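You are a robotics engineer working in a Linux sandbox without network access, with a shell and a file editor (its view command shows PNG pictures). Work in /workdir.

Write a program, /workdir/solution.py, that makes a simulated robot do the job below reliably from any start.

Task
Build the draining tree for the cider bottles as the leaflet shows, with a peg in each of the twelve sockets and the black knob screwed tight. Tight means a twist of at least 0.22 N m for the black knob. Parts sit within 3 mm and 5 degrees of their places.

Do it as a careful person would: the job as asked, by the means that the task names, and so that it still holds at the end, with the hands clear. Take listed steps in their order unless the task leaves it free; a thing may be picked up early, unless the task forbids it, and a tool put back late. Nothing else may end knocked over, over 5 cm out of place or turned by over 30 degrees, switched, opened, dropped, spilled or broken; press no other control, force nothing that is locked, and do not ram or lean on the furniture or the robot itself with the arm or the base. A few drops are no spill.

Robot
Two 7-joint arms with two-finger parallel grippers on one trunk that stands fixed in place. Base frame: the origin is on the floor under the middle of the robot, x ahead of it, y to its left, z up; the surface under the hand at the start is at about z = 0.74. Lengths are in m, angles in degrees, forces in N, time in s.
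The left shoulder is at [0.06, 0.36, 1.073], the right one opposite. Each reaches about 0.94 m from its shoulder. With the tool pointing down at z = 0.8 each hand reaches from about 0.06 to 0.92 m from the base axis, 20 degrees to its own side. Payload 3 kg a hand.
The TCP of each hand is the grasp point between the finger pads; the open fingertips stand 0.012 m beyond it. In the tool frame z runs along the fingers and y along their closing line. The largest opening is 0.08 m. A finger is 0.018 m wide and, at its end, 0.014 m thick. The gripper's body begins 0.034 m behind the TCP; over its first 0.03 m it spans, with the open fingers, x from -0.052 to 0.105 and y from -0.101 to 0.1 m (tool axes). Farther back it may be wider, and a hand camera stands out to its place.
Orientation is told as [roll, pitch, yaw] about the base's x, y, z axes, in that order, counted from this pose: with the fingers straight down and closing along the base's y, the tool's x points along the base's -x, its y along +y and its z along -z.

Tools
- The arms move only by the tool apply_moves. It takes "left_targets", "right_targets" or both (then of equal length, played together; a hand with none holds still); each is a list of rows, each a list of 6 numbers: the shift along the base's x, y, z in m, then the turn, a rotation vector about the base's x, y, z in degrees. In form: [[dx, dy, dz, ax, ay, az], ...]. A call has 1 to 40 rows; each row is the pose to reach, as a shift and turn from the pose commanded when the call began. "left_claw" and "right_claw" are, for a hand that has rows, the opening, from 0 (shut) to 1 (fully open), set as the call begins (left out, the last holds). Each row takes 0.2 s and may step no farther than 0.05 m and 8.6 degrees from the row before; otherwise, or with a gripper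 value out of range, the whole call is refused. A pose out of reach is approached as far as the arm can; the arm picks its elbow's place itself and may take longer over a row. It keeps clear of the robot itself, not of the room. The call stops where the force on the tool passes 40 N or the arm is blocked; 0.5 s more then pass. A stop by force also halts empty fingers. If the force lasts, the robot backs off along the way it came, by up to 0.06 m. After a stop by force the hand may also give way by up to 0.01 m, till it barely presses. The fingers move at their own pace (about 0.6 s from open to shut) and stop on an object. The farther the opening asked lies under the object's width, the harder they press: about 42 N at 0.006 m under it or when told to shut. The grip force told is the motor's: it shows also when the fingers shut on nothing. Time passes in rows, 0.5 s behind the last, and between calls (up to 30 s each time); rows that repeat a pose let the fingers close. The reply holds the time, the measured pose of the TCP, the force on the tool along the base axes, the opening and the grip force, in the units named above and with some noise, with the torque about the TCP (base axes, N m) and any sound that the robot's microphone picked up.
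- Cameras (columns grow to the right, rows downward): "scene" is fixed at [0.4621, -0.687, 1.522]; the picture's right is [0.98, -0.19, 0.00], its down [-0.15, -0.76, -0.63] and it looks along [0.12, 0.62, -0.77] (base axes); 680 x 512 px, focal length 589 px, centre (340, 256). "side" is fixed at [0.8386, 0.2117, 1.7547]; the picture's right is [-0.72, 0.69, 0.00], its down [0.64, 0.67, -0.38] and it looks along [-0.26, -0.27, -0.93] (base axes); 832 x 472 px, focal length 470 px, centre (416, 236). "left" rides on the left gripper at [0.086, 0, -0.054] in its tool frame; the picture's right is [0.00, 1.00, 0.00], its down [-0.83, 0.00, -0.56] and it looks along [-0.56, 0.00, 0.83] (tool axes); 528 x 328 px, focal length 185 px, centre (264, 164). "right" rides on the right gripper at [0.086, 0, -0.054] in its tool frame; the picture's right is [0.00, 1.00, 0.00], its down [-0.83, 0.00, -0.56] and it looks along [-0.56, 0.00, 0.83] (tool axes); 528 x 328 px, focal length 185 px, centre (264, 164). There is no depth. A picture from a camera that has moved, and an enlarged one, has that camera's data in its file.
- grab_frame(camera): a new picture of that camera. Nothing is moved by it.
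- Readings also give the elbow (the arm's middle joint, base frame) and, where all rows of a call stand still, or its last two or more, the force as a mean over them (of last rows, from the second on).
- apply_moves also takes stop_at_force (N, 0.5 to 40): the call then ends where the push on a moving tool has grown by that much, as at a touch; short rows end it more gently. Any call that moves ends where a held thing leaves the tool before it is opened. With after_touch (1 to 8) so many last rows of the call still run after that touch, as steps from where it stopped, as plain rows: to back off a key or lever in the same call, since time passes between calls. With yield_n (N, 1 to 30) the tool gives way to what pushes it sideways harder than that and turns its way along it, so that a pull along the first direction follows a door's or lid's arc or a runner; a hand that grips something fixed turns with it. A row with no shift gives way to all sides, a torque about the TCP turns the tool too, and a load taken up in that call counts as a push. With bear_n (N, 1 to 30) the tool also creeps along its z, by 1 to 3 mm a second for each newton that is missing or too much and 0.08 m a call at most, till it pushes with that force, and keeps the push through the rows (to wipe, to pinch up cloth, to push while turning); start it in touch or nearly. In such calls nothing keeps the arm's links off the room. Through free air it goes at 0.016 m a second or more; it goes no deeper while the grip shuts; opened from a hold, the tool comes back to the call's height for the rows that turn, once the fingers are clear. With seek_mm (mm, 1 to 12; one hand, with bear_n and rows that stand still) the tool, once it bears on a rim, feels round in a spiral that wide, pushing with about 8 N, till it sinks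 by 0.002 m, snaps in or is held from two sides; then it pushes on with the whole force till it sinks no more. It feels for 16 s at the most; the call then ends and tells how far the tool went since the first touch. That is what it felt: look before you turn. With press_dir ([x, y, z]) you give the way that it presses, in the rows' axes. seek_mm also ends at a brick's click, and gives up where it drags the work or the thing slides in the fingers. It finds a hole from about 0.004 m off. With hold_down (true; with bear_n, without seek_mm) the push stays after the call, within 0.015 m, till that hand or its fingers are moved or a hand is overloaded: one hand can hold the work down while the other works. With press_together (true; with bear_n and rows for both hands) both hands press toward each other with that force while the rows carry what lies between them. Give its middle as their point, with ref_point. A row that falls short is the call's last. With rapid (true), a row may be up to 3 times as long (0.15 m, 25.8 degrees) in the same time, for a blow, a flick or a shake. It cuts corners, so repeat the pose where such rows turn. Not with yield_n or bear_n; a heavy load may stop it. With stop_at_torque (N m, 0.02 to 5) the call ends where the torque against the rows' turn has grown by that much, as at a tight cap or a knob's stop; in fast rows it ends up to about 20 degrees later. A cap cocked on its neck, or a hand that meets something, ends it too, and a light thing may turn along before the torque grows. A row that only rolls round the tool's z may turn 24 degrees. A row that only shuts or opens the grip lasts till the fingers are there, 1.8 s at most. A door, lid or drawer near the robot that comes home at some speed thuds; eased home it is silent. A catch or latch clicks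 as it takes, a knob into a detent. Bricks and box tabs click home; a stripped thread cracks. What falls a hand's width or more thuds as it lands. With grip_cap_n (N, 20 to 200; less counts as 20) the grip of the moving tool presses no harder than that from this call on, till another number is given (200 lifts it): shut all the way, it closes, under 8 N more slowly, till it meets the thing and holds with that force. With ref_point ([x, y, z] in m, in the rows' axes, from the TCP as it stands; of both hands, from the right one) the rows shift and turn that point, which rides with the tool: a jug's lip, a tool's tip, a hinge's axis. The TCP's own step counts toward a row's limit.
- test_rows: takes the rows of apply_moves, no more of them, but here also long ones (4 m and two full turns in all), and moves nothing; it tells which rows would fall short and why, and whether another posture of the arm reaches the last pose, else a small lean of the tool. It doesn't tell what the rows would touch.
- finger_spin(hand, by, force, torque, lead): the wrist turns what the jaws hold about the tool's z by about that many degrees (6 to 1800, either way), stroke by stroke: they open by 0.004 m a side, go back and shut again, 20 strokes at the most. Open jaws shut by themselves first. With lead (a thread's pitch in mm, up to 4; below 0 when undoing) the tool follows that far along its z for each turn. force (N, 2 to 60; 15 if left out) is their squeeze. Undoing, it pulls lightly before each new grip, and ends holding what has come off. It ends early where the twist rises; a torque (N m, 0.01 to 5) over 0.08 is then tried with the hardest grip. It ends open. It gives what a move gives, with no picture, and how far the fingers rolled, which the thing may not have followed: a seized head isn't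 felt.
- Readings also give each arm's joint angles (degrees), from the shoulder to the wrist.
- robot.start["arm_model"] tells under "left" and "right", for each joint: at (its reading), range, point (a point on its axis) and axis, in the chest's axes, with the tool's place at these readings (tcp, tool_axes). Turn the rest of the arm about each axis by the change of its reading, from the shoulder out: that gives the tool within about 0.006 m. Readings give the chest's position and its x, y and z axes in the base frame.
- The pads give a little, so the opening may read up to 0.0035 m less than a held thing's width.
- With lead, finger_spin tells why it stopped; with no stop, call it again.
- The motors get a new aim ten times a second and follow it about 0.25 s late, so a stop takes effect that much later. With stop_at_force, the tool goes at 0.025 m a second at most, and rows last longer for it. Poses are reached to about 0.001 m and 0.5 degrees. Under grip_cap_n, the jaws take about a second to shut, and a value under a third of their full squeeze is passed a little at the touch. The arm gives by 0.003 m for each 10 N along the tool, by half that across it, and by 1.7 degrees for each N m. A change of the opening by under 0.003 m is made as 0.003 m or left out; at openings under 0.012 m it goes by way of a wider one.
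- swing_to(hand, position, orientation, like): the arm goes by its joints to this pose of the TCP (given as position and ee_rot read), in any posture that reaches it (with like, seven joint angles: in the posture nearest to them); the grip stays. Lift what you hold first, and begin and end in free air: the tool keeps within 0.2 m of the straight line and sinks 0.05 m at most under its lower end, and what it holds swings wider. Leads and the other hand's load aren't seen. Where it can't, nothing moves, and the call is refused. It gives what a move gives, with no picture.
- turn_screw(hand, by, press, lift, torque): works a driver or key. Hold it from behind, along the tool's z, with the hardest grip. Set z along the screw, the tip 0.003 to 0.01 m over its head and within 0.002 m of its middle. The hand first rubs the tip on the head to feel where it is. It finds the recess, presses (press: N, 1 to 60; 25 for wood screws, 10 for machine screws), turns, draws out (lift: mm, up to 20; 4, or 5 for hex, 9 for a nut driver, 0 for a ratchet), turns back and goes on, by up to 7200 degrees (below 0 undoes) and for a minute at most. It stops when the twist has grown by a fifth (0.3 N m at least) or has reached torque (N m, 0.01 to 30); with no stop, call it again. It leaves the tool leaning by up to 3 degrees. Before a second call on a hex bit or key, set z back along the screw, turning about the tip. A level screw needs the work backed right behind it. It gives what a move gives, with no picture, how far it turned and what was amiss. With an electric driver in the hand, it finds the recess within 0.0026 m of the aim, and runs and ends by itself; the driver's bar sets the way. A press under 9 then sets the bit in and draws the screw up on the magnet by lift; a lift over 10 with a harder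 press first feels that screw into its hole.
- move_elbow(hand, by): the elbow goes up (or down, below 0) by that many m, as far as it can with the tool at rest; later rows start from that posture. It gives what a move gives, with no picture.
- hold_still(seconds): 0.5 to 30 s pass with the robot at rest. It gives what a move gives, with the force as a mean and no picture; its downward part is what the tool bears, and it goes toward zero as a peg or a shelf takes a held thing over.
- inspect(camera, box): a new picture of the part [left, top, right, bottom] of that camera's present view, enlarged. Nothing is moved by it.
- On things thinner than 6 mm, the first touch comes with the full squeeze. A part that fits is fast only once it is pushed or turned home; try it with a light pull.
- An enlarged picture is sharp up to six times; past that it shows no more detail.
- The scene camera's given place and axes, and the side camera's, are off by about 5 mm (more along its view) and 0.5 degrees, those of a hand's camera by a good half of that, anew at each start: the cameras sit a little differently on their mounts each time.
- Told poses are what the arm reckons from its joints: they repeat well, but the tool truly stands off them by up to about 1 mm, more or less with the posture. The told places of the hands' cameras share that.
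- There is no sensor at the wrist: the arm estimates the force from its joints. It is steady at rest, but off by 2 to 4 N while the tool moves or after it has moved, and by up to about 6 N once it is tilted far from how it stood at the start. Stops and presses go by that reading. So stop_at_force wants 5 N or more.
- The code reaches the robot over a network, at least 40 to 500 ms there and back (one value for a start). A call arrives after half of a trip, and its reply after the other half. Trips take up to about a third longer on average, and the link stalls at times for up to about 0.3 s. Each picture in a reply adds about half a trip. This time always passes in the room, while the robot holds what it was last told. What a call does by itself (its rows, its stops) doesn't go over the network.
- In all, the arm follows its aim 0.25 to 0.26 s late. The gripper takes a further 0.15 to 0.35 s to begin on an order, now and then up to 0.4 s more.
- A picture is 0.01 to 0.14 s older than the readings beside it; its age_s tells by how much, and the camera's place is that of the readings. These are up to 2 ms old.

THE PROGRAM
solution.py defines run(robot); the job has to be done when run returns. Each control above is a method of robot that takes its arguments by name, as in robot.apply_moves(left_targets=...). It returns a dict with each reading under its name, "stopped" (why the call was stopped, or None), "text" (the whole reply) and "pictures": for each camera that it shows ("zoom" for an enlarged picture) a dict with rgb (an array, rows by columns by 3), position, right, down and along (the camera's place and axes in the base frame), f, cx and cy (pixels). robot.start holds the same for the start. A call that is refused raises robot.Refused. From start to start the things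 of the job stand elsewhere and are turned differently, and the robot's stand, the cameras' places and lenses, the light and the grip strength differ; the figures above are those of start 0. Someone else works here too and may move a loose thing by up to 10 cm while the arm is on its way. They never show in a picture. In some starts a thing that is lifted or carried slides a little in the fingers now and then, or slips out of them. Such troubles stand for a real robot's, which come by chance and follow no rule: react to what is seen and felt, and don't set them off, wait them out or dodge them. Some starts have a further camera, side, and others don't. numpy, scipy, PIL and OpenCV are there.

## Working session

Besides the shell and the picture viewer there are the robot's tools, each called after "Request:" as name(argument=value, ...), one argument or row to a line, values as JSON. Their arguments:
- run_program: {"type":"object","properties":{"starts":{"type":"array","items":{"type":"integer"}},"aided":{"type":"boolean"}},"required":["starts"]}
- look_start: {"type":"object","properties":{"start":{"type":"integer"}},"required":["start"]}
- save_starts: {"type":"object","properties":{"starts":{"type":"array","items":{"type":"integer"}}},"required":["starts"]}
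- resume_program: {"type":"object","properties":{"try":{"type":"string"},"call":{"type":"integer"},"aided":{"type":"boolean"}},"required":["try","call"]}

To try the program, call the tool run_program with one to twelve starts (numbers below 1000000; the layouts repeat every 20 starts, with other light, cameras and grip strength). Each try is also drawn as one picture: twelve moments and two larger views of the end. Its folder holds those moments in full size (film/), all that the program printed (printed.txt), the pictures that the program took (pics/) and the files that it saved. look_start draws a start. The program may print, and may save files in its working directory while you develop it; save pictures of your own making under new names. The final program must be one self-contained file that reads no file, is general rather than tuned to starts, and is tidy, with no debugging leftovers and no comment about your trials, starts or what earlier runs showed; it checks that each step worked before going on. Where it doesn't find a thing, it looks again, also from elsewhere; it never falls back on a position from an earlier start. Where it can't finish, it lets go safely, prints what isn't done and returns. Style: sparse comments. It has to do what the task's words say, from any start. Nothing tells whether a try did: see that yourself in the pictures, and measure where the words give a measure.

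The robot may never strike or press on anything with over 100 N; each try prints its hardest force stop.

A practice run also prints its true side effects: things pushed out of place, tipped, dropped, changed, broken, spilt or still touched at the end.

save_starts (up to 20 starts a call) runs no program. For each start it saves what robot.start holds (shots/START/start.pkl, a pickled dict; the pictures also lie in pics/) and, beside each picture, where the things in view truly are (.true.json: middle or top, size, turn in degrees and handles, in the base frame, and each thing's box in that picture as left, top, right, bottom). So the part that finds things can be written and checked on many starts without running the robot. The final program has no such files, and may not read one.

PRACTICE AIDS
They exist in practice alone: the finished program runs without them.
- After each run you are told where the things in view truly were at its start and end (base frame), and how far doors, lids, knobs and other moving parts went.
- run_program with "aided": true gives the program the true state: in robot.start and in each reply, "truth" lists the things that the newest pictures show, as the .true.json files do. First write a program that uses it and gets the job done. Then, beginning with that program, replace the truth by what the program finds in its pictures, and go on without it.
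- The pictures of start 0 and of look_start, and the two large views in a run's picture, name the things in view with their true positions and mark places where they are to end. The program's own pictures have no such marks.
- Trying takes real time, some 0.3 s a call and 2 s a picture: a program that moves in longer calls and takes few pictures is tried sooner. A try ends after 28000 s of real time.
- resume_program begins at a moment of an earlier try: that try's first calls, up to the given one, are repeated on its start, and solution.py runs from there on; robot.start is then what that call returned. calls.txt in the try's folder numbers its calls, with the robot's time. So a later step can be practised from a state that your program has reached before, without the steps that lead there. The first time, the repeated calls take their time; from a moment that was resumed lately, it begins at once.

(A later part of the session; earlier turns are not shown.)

```bash
cd /workdir && ls && wc -l src/*.py && cat src/o_eyes.py
```

```text
__pycache__
b_block.py
b_fall.py
b_fall2.py
b_fall3.py
b_hold.py
b_hold2.py
b_hold3.py
b_hold4.py
b_hold5.py
b_hold6.py
b_hold7.py
b_mouth.py
b_seat.py
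bench.py
block.pkl
chk.sh
crop.py
dbg.py
e1.py
e2.py
e3.py
e4.py
e5.py
ed.py
ex
exp_drop.py
feas.py
hold3.pkl
hold6.pkl
knobfit.py
lay
lg.sh
lib.py
list.txt
m0.out
m1.out
mk
mk.sh
mock.py
mont.py
mouth.pkl
pics
rect.py
rt.py
runs
seat.pkl
sh.py
shots
solution.py
src
src_v1
src_v2
src_v3
src_v4
src_v5
src_v6
src_v7
src_v8
src_v9
start0
t1.py
t10.py
t11.py
t12.py
t13.py
t14.py
t15.py
t16.out
t16.py
t17.py
t18.py
t19.py
t2.py
t20.py
t21.py
t22.py
t23.py
t24.py
t25.py
t26.py
t27.py
t28.py
t29.py
t3.py
t30.py
t31.py
t32.py
t32x.py
t33.py
t34.py
t35.py
t4.py
t5.py
t6.py
t7.py
t8.py
t9.py
v
v1.png
v1.py
v2.png
    80 src/a_math.py
   264 src/b_shapes.py
   256 src/c_vision.py
   134 src/d_fallen.py
    75 src/k_kin.py
   239 src/l_plan.py
   148 src/m_hand.py
   174 src/n_scene.py
   321 src/o_eyes.py
   306 src/p_job.py
   111 src/z_debug.py
  2108 total


# ---------------------------------------------------------------- looking

LOOKOUTS = [(0.63, 0.26), (0.52, 0.12), (0.68, 0.42), (0.48, 0.4), (0.7, 0.15)]


def lookout(hand, x, y):
    return hand.posture_for(pose([x, y, 1.15], tool(0, -28)))


class Eyes:
    def __init__(self, arms, scene):
        self.arms, self.hands, self.scene = arms, arms.hands, scene

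    def frame(self, hand, picture):
        return View(picture, hand.camera(), hand.gain, [Body(gripper(hand.gap), hand.T)] + self.scene.things)

    def view(self, hand, points=None, margin=0.01):
        return self.frame(hand, hand.picture(points, margin))

    def share_seen(self, view, thing):
        return view.without(*self.scene.carried(thing)).sees(thing.points).mean()

    def calibrate(self, hand):
        """Finds the hand camera's colour cast and its true place on the gripper."""
        hand.gain = white_balance(self.view(hand))
        best = 0
        for gap in (0.08, 0.05, 0.025):
            hand.open(gap)
            picture = hand.picture(apply(hand.T, pads(hand.gap).edges[:, :2].reshape(-1, 3)))
            mount, share = mount_from_pads(picture, hand.gap, hand.gain)
            if share > best:
                best, hand.mount = share, mount
            if best > 0.7:
                break
        if best < 0.4:
            raise Trouble(f"the {hand.name} camera doesn't show the fingers clearly")

    def survey(self):
        scene, (x, y) = self.scene, LOOKOUTS[0]
        for hand in self.hands:
            hand.move(rise(max(SAFE_HEIGHT - hand.T[2, 3], 0)) @ hand.T)
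        for hand in sorted(self.hands, key=lambda h: h.side * h.T[1, 3]):
            hand.swing(lookout(hand, x, y * hand.side))
        for hand in self.hands:
            self.calibrate(hand)
        views = {hand: self.view(hand) for hand in self.hands}
        scene.bounds = table_bounds(list(views.values()))
        leaflet, score = search_leaflet(list(views.values()), scene.bounds[1][0])
        if score > 0.3:
            scene.all.append(Thing("leaflet", leaflet))
        for kind, count in COUNTS.items():
            for _ in range(count):
                for view in views.values():
                    view.blockers[1:] = scene.things
                self.spot(scene.add(kind), views)
        for thing in [t for t in scene.all if t.lost]:
            self.find(thing)

    def lookouts(self, near):
        """Takes a hand to one place over the table after another, beginning above near."""
        hands = sorted(self.hands, key=lambda h: (not h.held, -h.side * near[1]))
        places = [(hands[0], np.clip(near[0] + 0.08, 0.45, 0.7), np.clip(near[1], -0.45, 0.45))]
        for hand, x, y in places + [(hand, x, y * hand.side) for x, y in LOOKOUTS for hand in hands]:
            posture = lookout(hand, x, y)
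            if posture is not None and not self.arms.other(hand).held:
                self.arms.go(hand, posture)
                yield hand

    def sight(self, centre, points, axis, distances, tilts):
        """Takes two close pictures of the points, from two sides of their axis."""
        poses = np.array([pose(centre, tool(a, t)) @ rise(-d) for a in TURNS for t in tilts for d in distances])
        options = []
        for hand in self.hands:
            cost, postures = rate_strokes(hand.chain, hand.q, self.arms.room(hand), poses[:, None], hand.gap)
            cost += 0.5 * hand.parked + 4 * norm(poses[:, :3, 3] - centre)
            for k in np.flatnonzero(np.isfinite(cost)):
                others = [t for t in self.scene.things if t.kind != "dish" and norm(t.middle - centre) > 0.002]
                view = View(hand.lens, poses[k] @ hand.mount, blockers=[Body(gripper(hand.gap), poses[k])] + others)
                cost[k] += 5 * (1 - view.sees(points).mean())
            across = unit(np.cross((poses @ hand.mount)[:, :3, 3] - centre, axis))
            pairs = cost[:, None] + cost + 6 * np.abs(across @ across.T)
            options.append((pairs.min(), hand, postures[list(np.unravel_index(pairs.argmin(), pairs.shape))]))
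        cost, hand, postures = min(options, key=lambda o: o[0])
        views = []
        for posture in postures if np.isfinite(cost) else ():
            self.arms.go(hand, posture)
            views.append(self.view(hand, points, 0.025))
        return views

    def sight_part(self, part):
        return self.sight(part.middle, part.points, part.T[:3, 2], (0.08, 0.13, 0.19, 0.27), (0, 25))

    # ---- things that stand upright

    def settle(self, views, thing, shape=None):
        """Fits a thing near its known pose. Tells whether it is there."""
        views, shape = [view.without(*self.scene.carried(thing)) for view in views], shape or thing.shape
        yaws = {"hub": range(-12, 13, 2), "block": range(-4, 5, 2)}.get(thing.kind, [0])
        shifts = grid(0.008, 0.0015)
        T, _ = sweep(views, shape, [thing.T @ spin(a) for a in yaws], shifts, penalty=5 * norm(shifts))
        motion, share = fit(views, [(shape, T)], [0.003, 0.003, 1e-6, 0.2, 0.2, 5 if len(yaws) > 1 else 1e-6], T)
        if share > 0.45:
            self.scene.shift(thing, level(motion @ T, thing.T[2, 3]))
        return share > 0.45

    def spot(self, thing, views):
        """Searches the views, a dict by hand, for the thing and makes sure of it in a closer picture."""
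        scene, before = self.scene, thing.T
        clear = {hand: view.without(*scene.carried(thing)) for hand, view in views.items()}
        cells = scene.free_cells(thing) & np.any([view.overlooks(FLOOR + TABLE * UP) for view in views.values()], 0)
        for score, T in search(list(clear.values()), thing.kind, cells)[:3]:
            if score < 0.15:
                break
            scene.shift(thing, pose(T[:3, 3], before[:3, :3]) if thing is scene.dish else T)
            for hand in sorted(clear, key=lambda h: norm(clear[h].eye - T[:3, 3])):
                shown = self.share_seen(clear[hand], thing) > 0.4
                if shown and self.settle([self.view(hand, thing.points, 0.015)], thing):
                    if thing.kind == "block" and thing.T[:3, 0] @ before[:3, 0] < 0:
                        scene.shift(thing, thing.T @ spin(180))
                    thing.lost = False
                    scene.rod_measured &= thing is not scene.dish
                    return True
        scene.shift(thing, before)
        return False

    def find(self, thing):
        """Looks for the thing from one place after another."""
        if not any(self.spot(thing, {hand: self.view(hand)}) for hand in self.lookouts(thing.middle)):
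            if thing.kind not in GRASPS:
                raise Trouble(f"the {thing.kind} is nowhere to be seen")
            thing.lost = True

    def notice_moves(self, hand):
        """Looks over the table for things that no longer stand where they did. Tells if there were any."""
        view, moved = self.view(hand), False
        for thing in [t for t in self.scene.things if t.kind in COUNTS and not t.base and not t.askew]:
            clear, before = view.without(*self.scene.carried(thing)), thing.T
            if view.overlooks(thing.T[:3, 3]) and self.share_seen(view, thing) > 0.7:
                if sweep([clear], thing.shape, [thing.T], grid(0.006, 0.002), LOOKS[thing.kind].band)[1] < 0.25:
                    moved |= self.spot(thing, {hand: view}) and norm((thing.T - before)[:3, 3]) > 0.008
        return moved

    # ---- the rod

    def measure_rod(self, views, starts, sigma, axes, least):
        """Fits the rod's top from each of the starts. Tells whether enough of its outline lies on edges."""
        scene, top, fits = self.scene, self.scene.rod_top, []
        views = [view.without(scene.rod) for view in views]
        for start in starts:
            motion, share = fit(views, [(scene.rod.shape, pose(start) @ scene.rod.T)], sigma, pose(top + start, axes),
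                                (0.005, 0.003, 0.002, 0.001, 0.0006))
            fits.append((share, apply(motion, top + start) - top))
        share, shift = max(fits, key=lambda f: f[0])
        if share > least:
            scene.shift(scene.dish, pose(shift * [1, 1, 0]) @ scene.dish.T)
        return share > least

    def locate_rod(self):
        for _ in range(3):
            top = self.scene.rod_top
            views = self.sight(top, top + np.outer([0.002, -0.06], UP), UP, (0.035, 0.06), (0,))
            if self.measure_rod(views, grid(0.004, 0.004), [0.003, 0.003, 0.001, 0.5, 0.5, 1e-6], np.eye(3), 0.75):
                self.scene.rod_measured = True
                return
            self.find(self.scene.dish)
        raise Trouble("the rod isn't seen clearly")

    def dish_stays(self, hand):
        """Where the rod wasn't made out: whether the dish is where it was, as far as the hand's camera can tell."""
        dish, rod, before = self.scene.dish, self.scene.rod, self.scene.dish.T
        view = self.view(hand, np.vstack([dish.points, rod.points]))
        if self.share_seen(view, dish) < 0.2:
            return len(view.without(rod).outline(rod.shape, rod.T)[0]) < 25
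        stays = self.settle([view], dish) and norm((dish.T - before)[:3, 3]) < 0.007
        self.scene.shift(dish, before)
        return stays

    # ---- before taking and before putting in

    def locate(self, hand, part):
        """Measures the place of the part under the hand. Tells whether it is there."""
        ground = part.base or part
        view = self.view(hand, np.vstack([part.points, ground.points]))
        if not part.askew:
            return self.settle([view], ground)
        T, share = fit_freely([view.without(part, *floors(self.scene.things))], part.shape, [part.T], CLOSELY)
        part.T = rest_on_floor(part.shape, T, self.scene.things)
        return share > 0.4

    def measure_hold(self, view, hand):
        """Finds how the held part sits in the fingers now. Tells whether it is seen there."""
        def best(motions, handicap):
            fits = [(fit([view], [(part.shape, M @ part.T)], sigma, hand.T), M) for M in motions]
            return max(((share - handicap, motion @ M) for (motion, share), M in fits), key=lambda f: f[0])

        part, sigma = hand.held, [0.0015, 0.0004, 0.0015, 0.3, 1.5, 0.3]
        view = view.without(part)
        found = [best([np.eye(4)], 0), best(along(-part.T[:3, 2], np.arange(0.003, 0.026, 0.003)), 0.05)]
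        if max(f[0] for f in found) < 0.5:
            found.append(best([hand.T @ pose([x, 0, z], rot([0, a, 0])) @ inv(hand.T) for a in (-16, -8, 0, 8, 16)
                               for x in np.arange(-0.008, 0.009, 0.004) for z in np.arange(0, 0.017, 0.004)], 0.15))
        share, motion = max(found, key=lambda f: f[0])
        if part.kind == "peg":
            # Its slide along its axis shows too poorly to go by; the hole's bottom is felt instead.
            before, after = (apply(inv(T), hand.T[:3, 3])[2] for T in (part.T, motion @ part.T))
            motion = pose((after - before) * (motion @ part.T)[:3, 2]) @ motion
        if share > 0.25:
            part.T = motion @ part.T
            hand.hold = inv(hand.T) @ part.T
        return share > 0.25

    def check_approach(self, hand, seat):
        """Measures the held part and the seat before it. Returns the seat's pose."""
        scene, part, base = self.scene, hand.held, seat.base
        target = scene.rod_top + np.outer([0, -0.07], UP) if base is scene.dish else (base or part).points
        view = self.view(hand, np.vstack([part.points, target]))
        if not self.measure_hold(view, hand) and base:
            raise Trouble(f"the {part.kind} isn't seen clearly in the fingers")
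        if base is scene.dish:
            side = unit(hand.T[:3, 1] * [1, 1, 0])
            axes = np.column_stack([np.cross(side, UP), side, UP])
            sigma = [1e-6, 0.001, 0.001, 0.5, 0.5, 1e-6]
            there = self.measure_rod([view], np.zeros((1, 3)), sigma, axes, 0.4) or self.dish_stays(hand)
        else:
            there = not base or self.share_seen(view, base) < 0.5 or self.settle([view], base)
        if not there:
            self.find(base.bottom)
            raise Trouble(f"the {base.kind} isn't where it was")
        if base and part.kind == "peg":
            mouth = seat.T @ rise(seat.entry)
            motion, share = fit([view.without(base)], [(MOUTH, mouth)], [0.0015, 0.0015] + [1e-6] * 4, mouth)
            if share > 0.65:
                return motion @ seat.T
        return seat.T

    # ---- after putting in, and after a fall

    def seated(self, views, part, seat):
        """Whether the views show the part on the seat. If so, it is noted there."""
        part.T, part.base = seat.T, seat.base
        if not views:
            return False
        if part.kind == "peg":
            self.settle(views, seat.base)
        elif part.kind in ("spacer", "hub") and seat.base:
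            for hub in self.scene.stack[:1]:
                self.settle(views, hub, with_pegs(hub, self.scene.carried(hub)[1:]))
        views, T = [view.without(part) for view in views], seat.T
        if part.kind == "hub":
            T, _ = sweep(views, part.shape, [T @ spin(a) for a in range(-30, 30, 3)], grid(0.002, 0.001))
        sag = 3 if part.kind == "peg" else 0.5
        motion, share = fit(views, [(part.shape, T)], [0.001] * 3 + [sag, sag, 3 * (part.kind == "hub") + 1e-6], T)
        least = 0.45 if part.kind in ("peg", "hub") else 0.62
        if share < least or vote(views, part.shape, motion @ T, np.zeros((1, 3)), 0.0015)[0] < 0.12:
            return False
        part.T, part.askew = seat.T @ spin(yaw_of(inv(seat.T) @ motion @ T)), False
        return True

    def confirm(self, part, seat, hand=None):
        """Looks whether the part is on the seat: from where the hand is, then from nearby. If not, it is lost."""
        part.T, part.lost = seat.T, False
        there = hand and self.seated([self.view(hand, part.points, 0.02)], part, seat)
        if not (there or self.seated(self.sight_part(part), part, seat)):
            part.base, part.lost = None, True
        return not part.lost

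    def examine(self, part, T, perch):
        """Looks closely at a pose that a fallen part may have. If the part is near it, it is noted there."""
        scene = self.scene
        part.T, part.lost = T, False
        views = [view.without(part) for view in self.sight_part(part)]
        part.lost = True
        near = norm(FLOOR[..., :2] - part.middle[:2]) < 0.04
        poses = [T for _, T in search_fallen(views, part.kind, near, scene.things, perch)[:8]] if views else []
        if poses:
            views = [view.without(*floors(scene.things)) for view in views]
            T, share = fit_freely(views, part.shape, poses + [climb(views, part.shape, T) for T in poses])
            if part.kind == "peg":
                T, share = fit_freely(views, part.shape, T @ along(UP, np.arange(-0.009, 0.0091, 0.003)))
            if share > 0.55:
                part.T, part.lost = rest_on_floor(part.shape, T, scene.things), False
                part.askew = lean_of(part.T) > 0.5 or abs(part.T[2, 3] - TABLE) > 0.001
        return not part.lost

    def hunt(self, part, near):
        """Searches the table and the tree for a fallen part, beginning near that point. Tells whether it was found."""
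        scene, tried = self.scene, list(part.dismissed)
        least = 0.45 if part.kind == "peg" else 0.15
        for hand in self.lookouts(near):
            view = self.frame(hand, hand.panorama())
            for block in [t for t in scene.things if t.kind == "block" and view.overlooks(t.middle)]:
                if self.share_seen(view, block) > 0.8:
                    self.settle([view], block)
            for perch, cells in scene.perches():
                cells &= view.overlooks(FLOOR + TABLE * UP)
                found = search_fallen([view], part.kind, cells, scene.things, perch)
                found = [(score, apply(T, part.shape.middle), T) for score, T in found if score > least]
                for _, middle, T in sorted(found, key=lambda f: 0.3 * norm(f[1] - near) - f[0])[:1 if perch else 3]:
                    if sum(norm(middle - p) < 0.02 for p in tried) < 2:
                        tried.append(middle)
                        if self.examine(part, T, perch):
                            return True
        return False

    def recover(self, part, goal):
        """Looks for a lost part, first on the seats that it may have fallen onto, and at what it may have hit."""
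        if part.base:
            self.find(part.bottom)
        scene, last, part.base = self.scene, part.T, None
        for seat in [goal] + (scene.empty_holes(part) if part.kind == "peg" else []):
            offset = apply(inv(seat.T), last[:3, 3])
            if norm(offset[:2]) < 0.015 and offset[2] < seat.entry + 0.1 and self.confirm(part, seat):
                return
        if not self.hunt(part, last[:3, 3]):
            part.T = last
            return
        for thing in [t for t in scene.things if t.kind in HEIGHTS and not (t is part or t.base or t.askew)]:
            if cKDTree(part.points).query(thing.points)[0].min() < 0.04:
                self.find(thing)
```

```bash
cd /workdir && cat src/p_job.py
```

```text
# ---------------------------------------------------------------- the job

KNOB_TORQUE = 0.45
THREAD_START = 0.008

# Steps along the tool's x and y in which a part feels for its way. A peg takes few, as a rim turns it in the grip.
RINGS = [r * np.array([np.cos(a), np.sin(a)]) for r, n in ((0, 1), (0.0013, 6), (0.0026, 8), (0.004, 10))
         for a in np.arange(n) * 2 * np.pi / n]
CROSS = 0.0022 * np.array([(0, 0), (-1, 0), (1, 0), (0, 1), (0, -1)])

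Plan = namedtuple("Plan", "cost hand grip way posture")


class Job:
    def __init__(self, robot):
        self.scene = Scene()
        self.arms = Arms(robot, self.scene)
        self.eyes = Eyes(self.arms, self.scene)
        self.hands, self.sockets, self.tight = self.arms.hands, [], False

    # ---- choosing a hand and a grip

    def rate_seat(self, hand, room, kind, seat, grip, width, turns):
        """Costs and postures for bringing a part to its seat, and how far above it the part is let go."""
        gap, grip = width + CLEARANCE, seat.tool_pose(kind, grip)
        on_rod = seat.base is self.scene.dish
        last = lowest_on_rod(self.scene.rod, seat.T, grip, gap) if on_rod else 0.0
        strokes = place_strokes(seat.T, grip, turns, seat.entry, last)
        cost, postures = rate_strokes(hand.chain, hand.q, room, strokes, gap)
        if on_rod and kind == "knob" and lean_of(grip) < 168:
            cost[:] = np.inf
        return cost + 15 * last + 10 * (last > 0.075), postures, last

    def rate_takes(self, hand, room, ways, width):
        """Costs and postures for the ways to take a part."""
        strokes, first = np.array([way.stroke for way in ways]), ways[0].part
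        cost, postures = rate_strokes(hand.chain, hand.q, room, strokes, opening(first, width))
        others = Room([t for t in self.scene.things if t is not first]) if first.askew else None
        for k in np.flatnonzero(np.isfinite(cost)):
            part, T, _, stroke = ways[k]
            cost[k] += 0.5 * part.tries - 0.1 * sum(t.base is part.base for t in self.scene.loose(part.kind))
            if part.askew:
                hold = inv(stroke[-1]) @ T
                load = part.balls_at(squared(hold) if part.kind == "peg" else hold)[::2]
                cost[k] += 1000 * max(-0.001 - others.load_space(stroke, load).min(), 0)
                cost[k] += 1 - direction(stroke)[2] + 5 * (1 + stroke[0, 2, 2] + abs(stroke[0, 2, 1]))
        return cost, postures

    def plan(self, choices, seats):
        """The hand, grip and way that are best for picking up and then reaching one of the seats, or None."""
        best, rooms = Plan(np.inf, *[None] * 4), {hand: self.arms.room(hand) for hand in self.hands}
        for grip, ways in choices:
            for hand, room in rooms.items():
                if not ways or grip.cost >= best.cost:
                    continue
                cost, postures = self.rate_takes(hand, room, ways, grip.width)
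                cost += grip.cost + 0.3 * hand.parked
                if seats and cost.min() < best.cost:
                    kind, period = ways[0].part.kind, seats[0].period or 15
                    place = np.array([self.rate_seat(hand, room, kind, s, grip.T, grip.width, TURNS)[0] for s in seats])
                    cost += [place[:, np.abs(wrap(TURNS - way.turn, period)) < 7.6].min() for way in ways]
                k = cost.argmin()
                if cost[k] < best.cost:
                    best = Plan(cost[k], hand, grip, ways[k], postures[k])
        return best if best.hand else None

    def options(self, parts, goal):
        """Choices of grips and the seats for them, the most wanted first.

        A part goes to the goal, else to a place for a better grip; else a peg in its way goes back to a block.
        """
        scene = self.scene
        fallen = sorted((p for p in parts if p.askew), key=lambda p: p.tries)
        groups = [[p] for p in fallen]
        groups.insert(sum(p.tries < 4 for p in fallen), [p for p in parts if not p.askew])
        for group in filter(None, groups):
            yield proper_choices(group, scene.rod_top), [goal]
            for part in [p for p in group if not p.base]:
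                for seats in filter(None, scene.stations(part)):
                    yield proper_choices([part], scene.rod_top), seats
                yield pinch_choices(part, scene.rod_top, scene.things), []
                for peg in scene.pegs_over(part) if part.tries < 4 else []:
                    yield proper_choices([peg], scene.rod_top), scene.empty_holes(peg)
                part.tries += 4

    # ---- picking up and putting in

    def pick(self, plan):
        """Takes the planned part. Returns False if it turns out to be elsewhere."""
        hand, (part, T, turn, stroke) = plan.hand, plan.way
        part.T = T if part.kind == "hub" else T @ spin(turn)
        part.tries += 1
        grip, axis = inv(part.T) @ stroke[-1], direction(stroke)
        self.arms.go(hand, plan.posture)
        hand.open(opening(part, plan.grip.width))
        if self.eyes.notice_moves(hand):
            return False
        start = hand.T
        try:
            hand.move(pose(HOVER * axis) @ part.T @ grip)
            if self.eyes.locate(hand, part):
                goal = part.T @ grip
                hand.slide(pose(-0.003 * part.askew * axis) @ goal, axis, 10)
                if (hand.T - goal)[:3, 3] @ axis > 0.003:
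                    part.lost = part.askew
                    raise Trouble(f"the fingers met something on their way to the {part.kind}")
                hand.take(part, plan.grip)
        finally:
            hand.move(pose((start - hand.T)[:3, 3] @ axis * axis) @ hand.T)
        if not hand.held and (part.askew or not part.base and part.tries > 1):
            part.lost = True
        elif not hand.held:
            self.eyes.find(part.bottom)
        return bool(hand.held)

    def bring(self, hand, seats):
        """Takes the held part before the best of the seats. Returns that, the tool's pose there and the last height."""
        part = hand.held
        for _ in range(3):
            hold, room, options = hand.hold, self.arms.room(hand), []
            for seat in seats:
                turns = np.arange(0, 360, seat.period or 15)
                cost, postures, last = self.rate_seat(hand, room, part.kind, seat, inv(hold), hand.gap, turns)
                options.append((cost.min(), seat, turns[cost.argmin()], postures[cost.argmin()], last))
            cost, seat, turn, posture, last = min(options, key=lambda o: o[0], default=[np.inf] * 5)
            if not np.isfinite(cost):
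                break
            self.arms.go(hand, posture)
            T = self.eyes.check_approach(hand, seat)
            slip = inv(hold) @ hand.hold
            if norm(slip[:3, 3]) < 0.004 and lean_of(slip) < 4:
                return seat, T @ spin(turn) @ seat.tool_pose(part.kind, inv(hand.hold)), last
        raise Trouble(f"the {part.kind} can't be brought to its place in this grip")

    def feed(self, hand, goal, axis, overshoot, play):
        """Pushes gently along axis to goal, feeling round where the part catches on an edge. Returns what is left."""
        side = unit(np.cross(axis, np.cross(hand.T[:3, 1], axis)))
        sideways, steps = np.array([np.cross(axis, side), side]), CROSS if hand.held.kind == "peg" else RINGS
        centre, deepest, tries = np.zeros(2), np.inf, 0
        while tries < len(steps):
            offset = centre + steps[tries]
            hand.slide(pose(offset @ sideways - overshoot * axis) @ goal, axis, 10)
            left = (hand.T[:3, 3] - goal[:3, 3]) @ axis
            if left < play:
                return left
            if left < deepest - 0.004:
                centre, deepest, tries = offset, left, 0
            tries += 1
            hand.move(pose(0.003 * axis) @ hand.T)
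        raise Trouble(f"the {hand.held.kind} doesn't go in")

    def tighten(self, hand, seat):
        """Screws the knob down, with the tool on the rod's axis."""
        offset = inv(seat.T) @ hand.T
        if norm(offset[:2, 3]) > 0.0015 or lean_of(offset) < 178:
            hand.release()
            hand.move(pose(seat.T[:3, 3] + (THREAD_START + GRASPS["knob"].height) * UP, tool(yaw_of(hand.T) + 180, 0)))
        for _ in range(6):
            reply = hand.call("finger_spin", hand=hand.name, by=1800, force=15, torque=KNOB_TORQUE, lead=1.25)
            self.tight = "torque" in (reply["stopped"] or "")
            if self.tight:
                return
        raise Trouble("the knob doesn't come tight")

    def place(self, hand, seats):
        """Puts the held part on one of the seats and makes sure that it is there."""
        part = hand.held
        seat, home, last = self.bring(hand, seats)
        axis, screwed = seat.T[:3, 2], part.kind == "knob" and seat.base is self.scene.dish
        near = seat.entry + (0.018 if part.kind == "peg" else 0.004)
        try:
            hand.move(pose((near + 0.007) * axis) @ home)
            hand.slide(pose(near * axis) @ home, axis)
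            goal = pose((THREAD_START if screwed else last) * axis) @ home
            if self.feed(hand, goal, axis, 0.011 if screwed or last < 0.001 else 0, seat.play) < -0.009 and seat.base:
                raise Trouble(f"the {part.kind} has missed its place")
            part.lost = True
            if screwed:
                hand.held = None
                self.tighten(hand, seat)
            hand.release()
        finally:
            hand.move(pose(home[:3, 3] + (seat.entry + LEAD) * axis, hand.T[:3, :3]))
        if not seat.lean:
            self.eyes.confirm(part, seat if seat.base else Seat(None, level(part.T, TABLE), 0, 0), hand)

    def set_down(self, hand):
        """Frees the hand, putting what it holds somewhere on the table."""
        for seats in self.scene.stations(hand.held, hand.taken_at):
            try:
                return self.place(hand, seats)
            except Trouble:
                if not hand.held:
                    return

    def advance(self, kind, goal):
        """Does the next thing that is needed to get a part onto the goal."""
        scene = self.scene
        for hand in self.hands:
            if hand.held:
                self.set_down(hand)
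        parts = [p for p in scene.loose(kind) if not p.lost]
        lost_knob_may_hide_rod = kind == "knob" and not parts
        if goal.base is scene.dish and not (scene.rod_measured or lost_knob_may_hide_rod):
            self.eyes.locate_rod()
        for part in scene.loose(kind):
            if part.lost and (part.tries < 4 or not parts):
                self.eyes.recover(part, goal)
                part.tries += 4 * part.lost
                return
        for choices, seats in self.options(parts, goal):
            plan = self.plan(choices, seats)
            if plan:
                return self.pick(plan) and seats and self.place(plan.hand, seats)
        for part in [p for p in parts if p.askew]:
            part.lost = True
            part.dismissed.append(part.middle)
        raise Trouble(f"no hand can take a {kind}")

    def install(self, kind, goal, slack=180):
        """Keeps at it till a part sits on the goal, turned to within slack, and returns that part."""
        for hand in self.hands:
            hand.chain.shunned.clear()
        for _ in range(30):
            try:
                self.advance(kind, goal)
            except Trouble as trouble:
                print(f"{trouble}; trying again")
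                self.scene.rod_measured = False
                self.arms.shun()
            if part := self.scene.occupant(goal):
                if abs(wrap(yaw_of(inv(goal.T) @ part.T), 60)) < slack:
                    return part
                part.base, part.askew = None, True
            if all(part.tries >= 12 for part in self.scene.loose(kind)):
                break
        raise Trouble(f"no {kind} could be put in")

    def fill_sockets(self):
        """Fills all that are due, also those that were emptied to get at a fallen part."""
        while empty := [seat for seat in self.sockets if not self.scene.occupant(seat)]:
            self.install("peg", empty[0])

    # ---- the leaflet's steps

    def thread(self, kind, yaw=0, slack=180, guide=None):
        height = BOSS_TOP + sum(HEIGHTS[t.kind] for t in self.scene.stack)
        entry = ROD_TOP - height
        play = 0.018 if entry > 0.05 else 0.003
        seat = Seat(self.scene.dish, rise(height) @ spin(yaw), entry, play, 60 * (kind == "hub"), guide=guide)
        try:
            self.scene.stack.append(self.install(kind, seat, slack))
        finally:
            self.fill_sockets()

    def lower_hub(self):
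        """No socket is to point straight away from the robot, where the arms reach least."""
        self.thread("hub", 30 - yaw_of(self.scene.dish.T), 12)

    def upper_hub(self):
        """Its sockets go between those of the lower hub."""
        self.thread("hub", 30, 3, self.scene.stack[0])

    def knob(self):
        self.thread("knob")
        if not self.tight:
            raise Trouble("the knob is on the rod, but hasn't come tight")

    def add_pegs(self):
        hub = [t for t in self.scene.stack if t.kind == "hub"][-1]
        for socket in sorted(SOCKETS, key=lambda S: -(hub.T @ S)[0, 3]):
            self.sockets.append(Seat(hub, socket @ rise(-SOCKET_DEPTH), SOCKET_DEPTH, 0.024))
        self.fill_sockets()

    def withdraw(self):
        for hand in self.hands:
            if hand.held:
                self.set_down(hand)
        for hand in sorted(self.hands, key=lambda h: h.parked):
            if self.scene.things and not hand.parked:
                self.arms.travel(hand, hand.parking)


def run(robot):
    job = Job(robot)
    steps = [("finding the parts", job.eyes.survey),
             ("the lower hub", job.lower_hub),
             ("the lower pegs", job.add_pegs),
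             ("the spacer", lambda: job.thread("spacer")),
             ("the upper hub", job.upper_hub),
             ("the washer", lambda: job.thread("washer")),
             ("the knob", job.knob),
             ("the upper pegs", job.add_pegs)]
    try:
        while steps:
            steps[0][1]()
            steps.pop(0)
    except (Trouble, robot.Refused) as trouble:
        pegs = sum(bool(job.scene.occupant(seat)) for seat in job.sockets)
        print(f"Stopped: {trouble}. Not done: {', '.join(name for name, _ in steps)}. {pegs} of the 12 pegs are in.")
    try:
        job.withdraw()
    except (Trouble, robot.Refused) as trouble:
        print(f"The hands couldn't be taken clear: {trouble}.")
```

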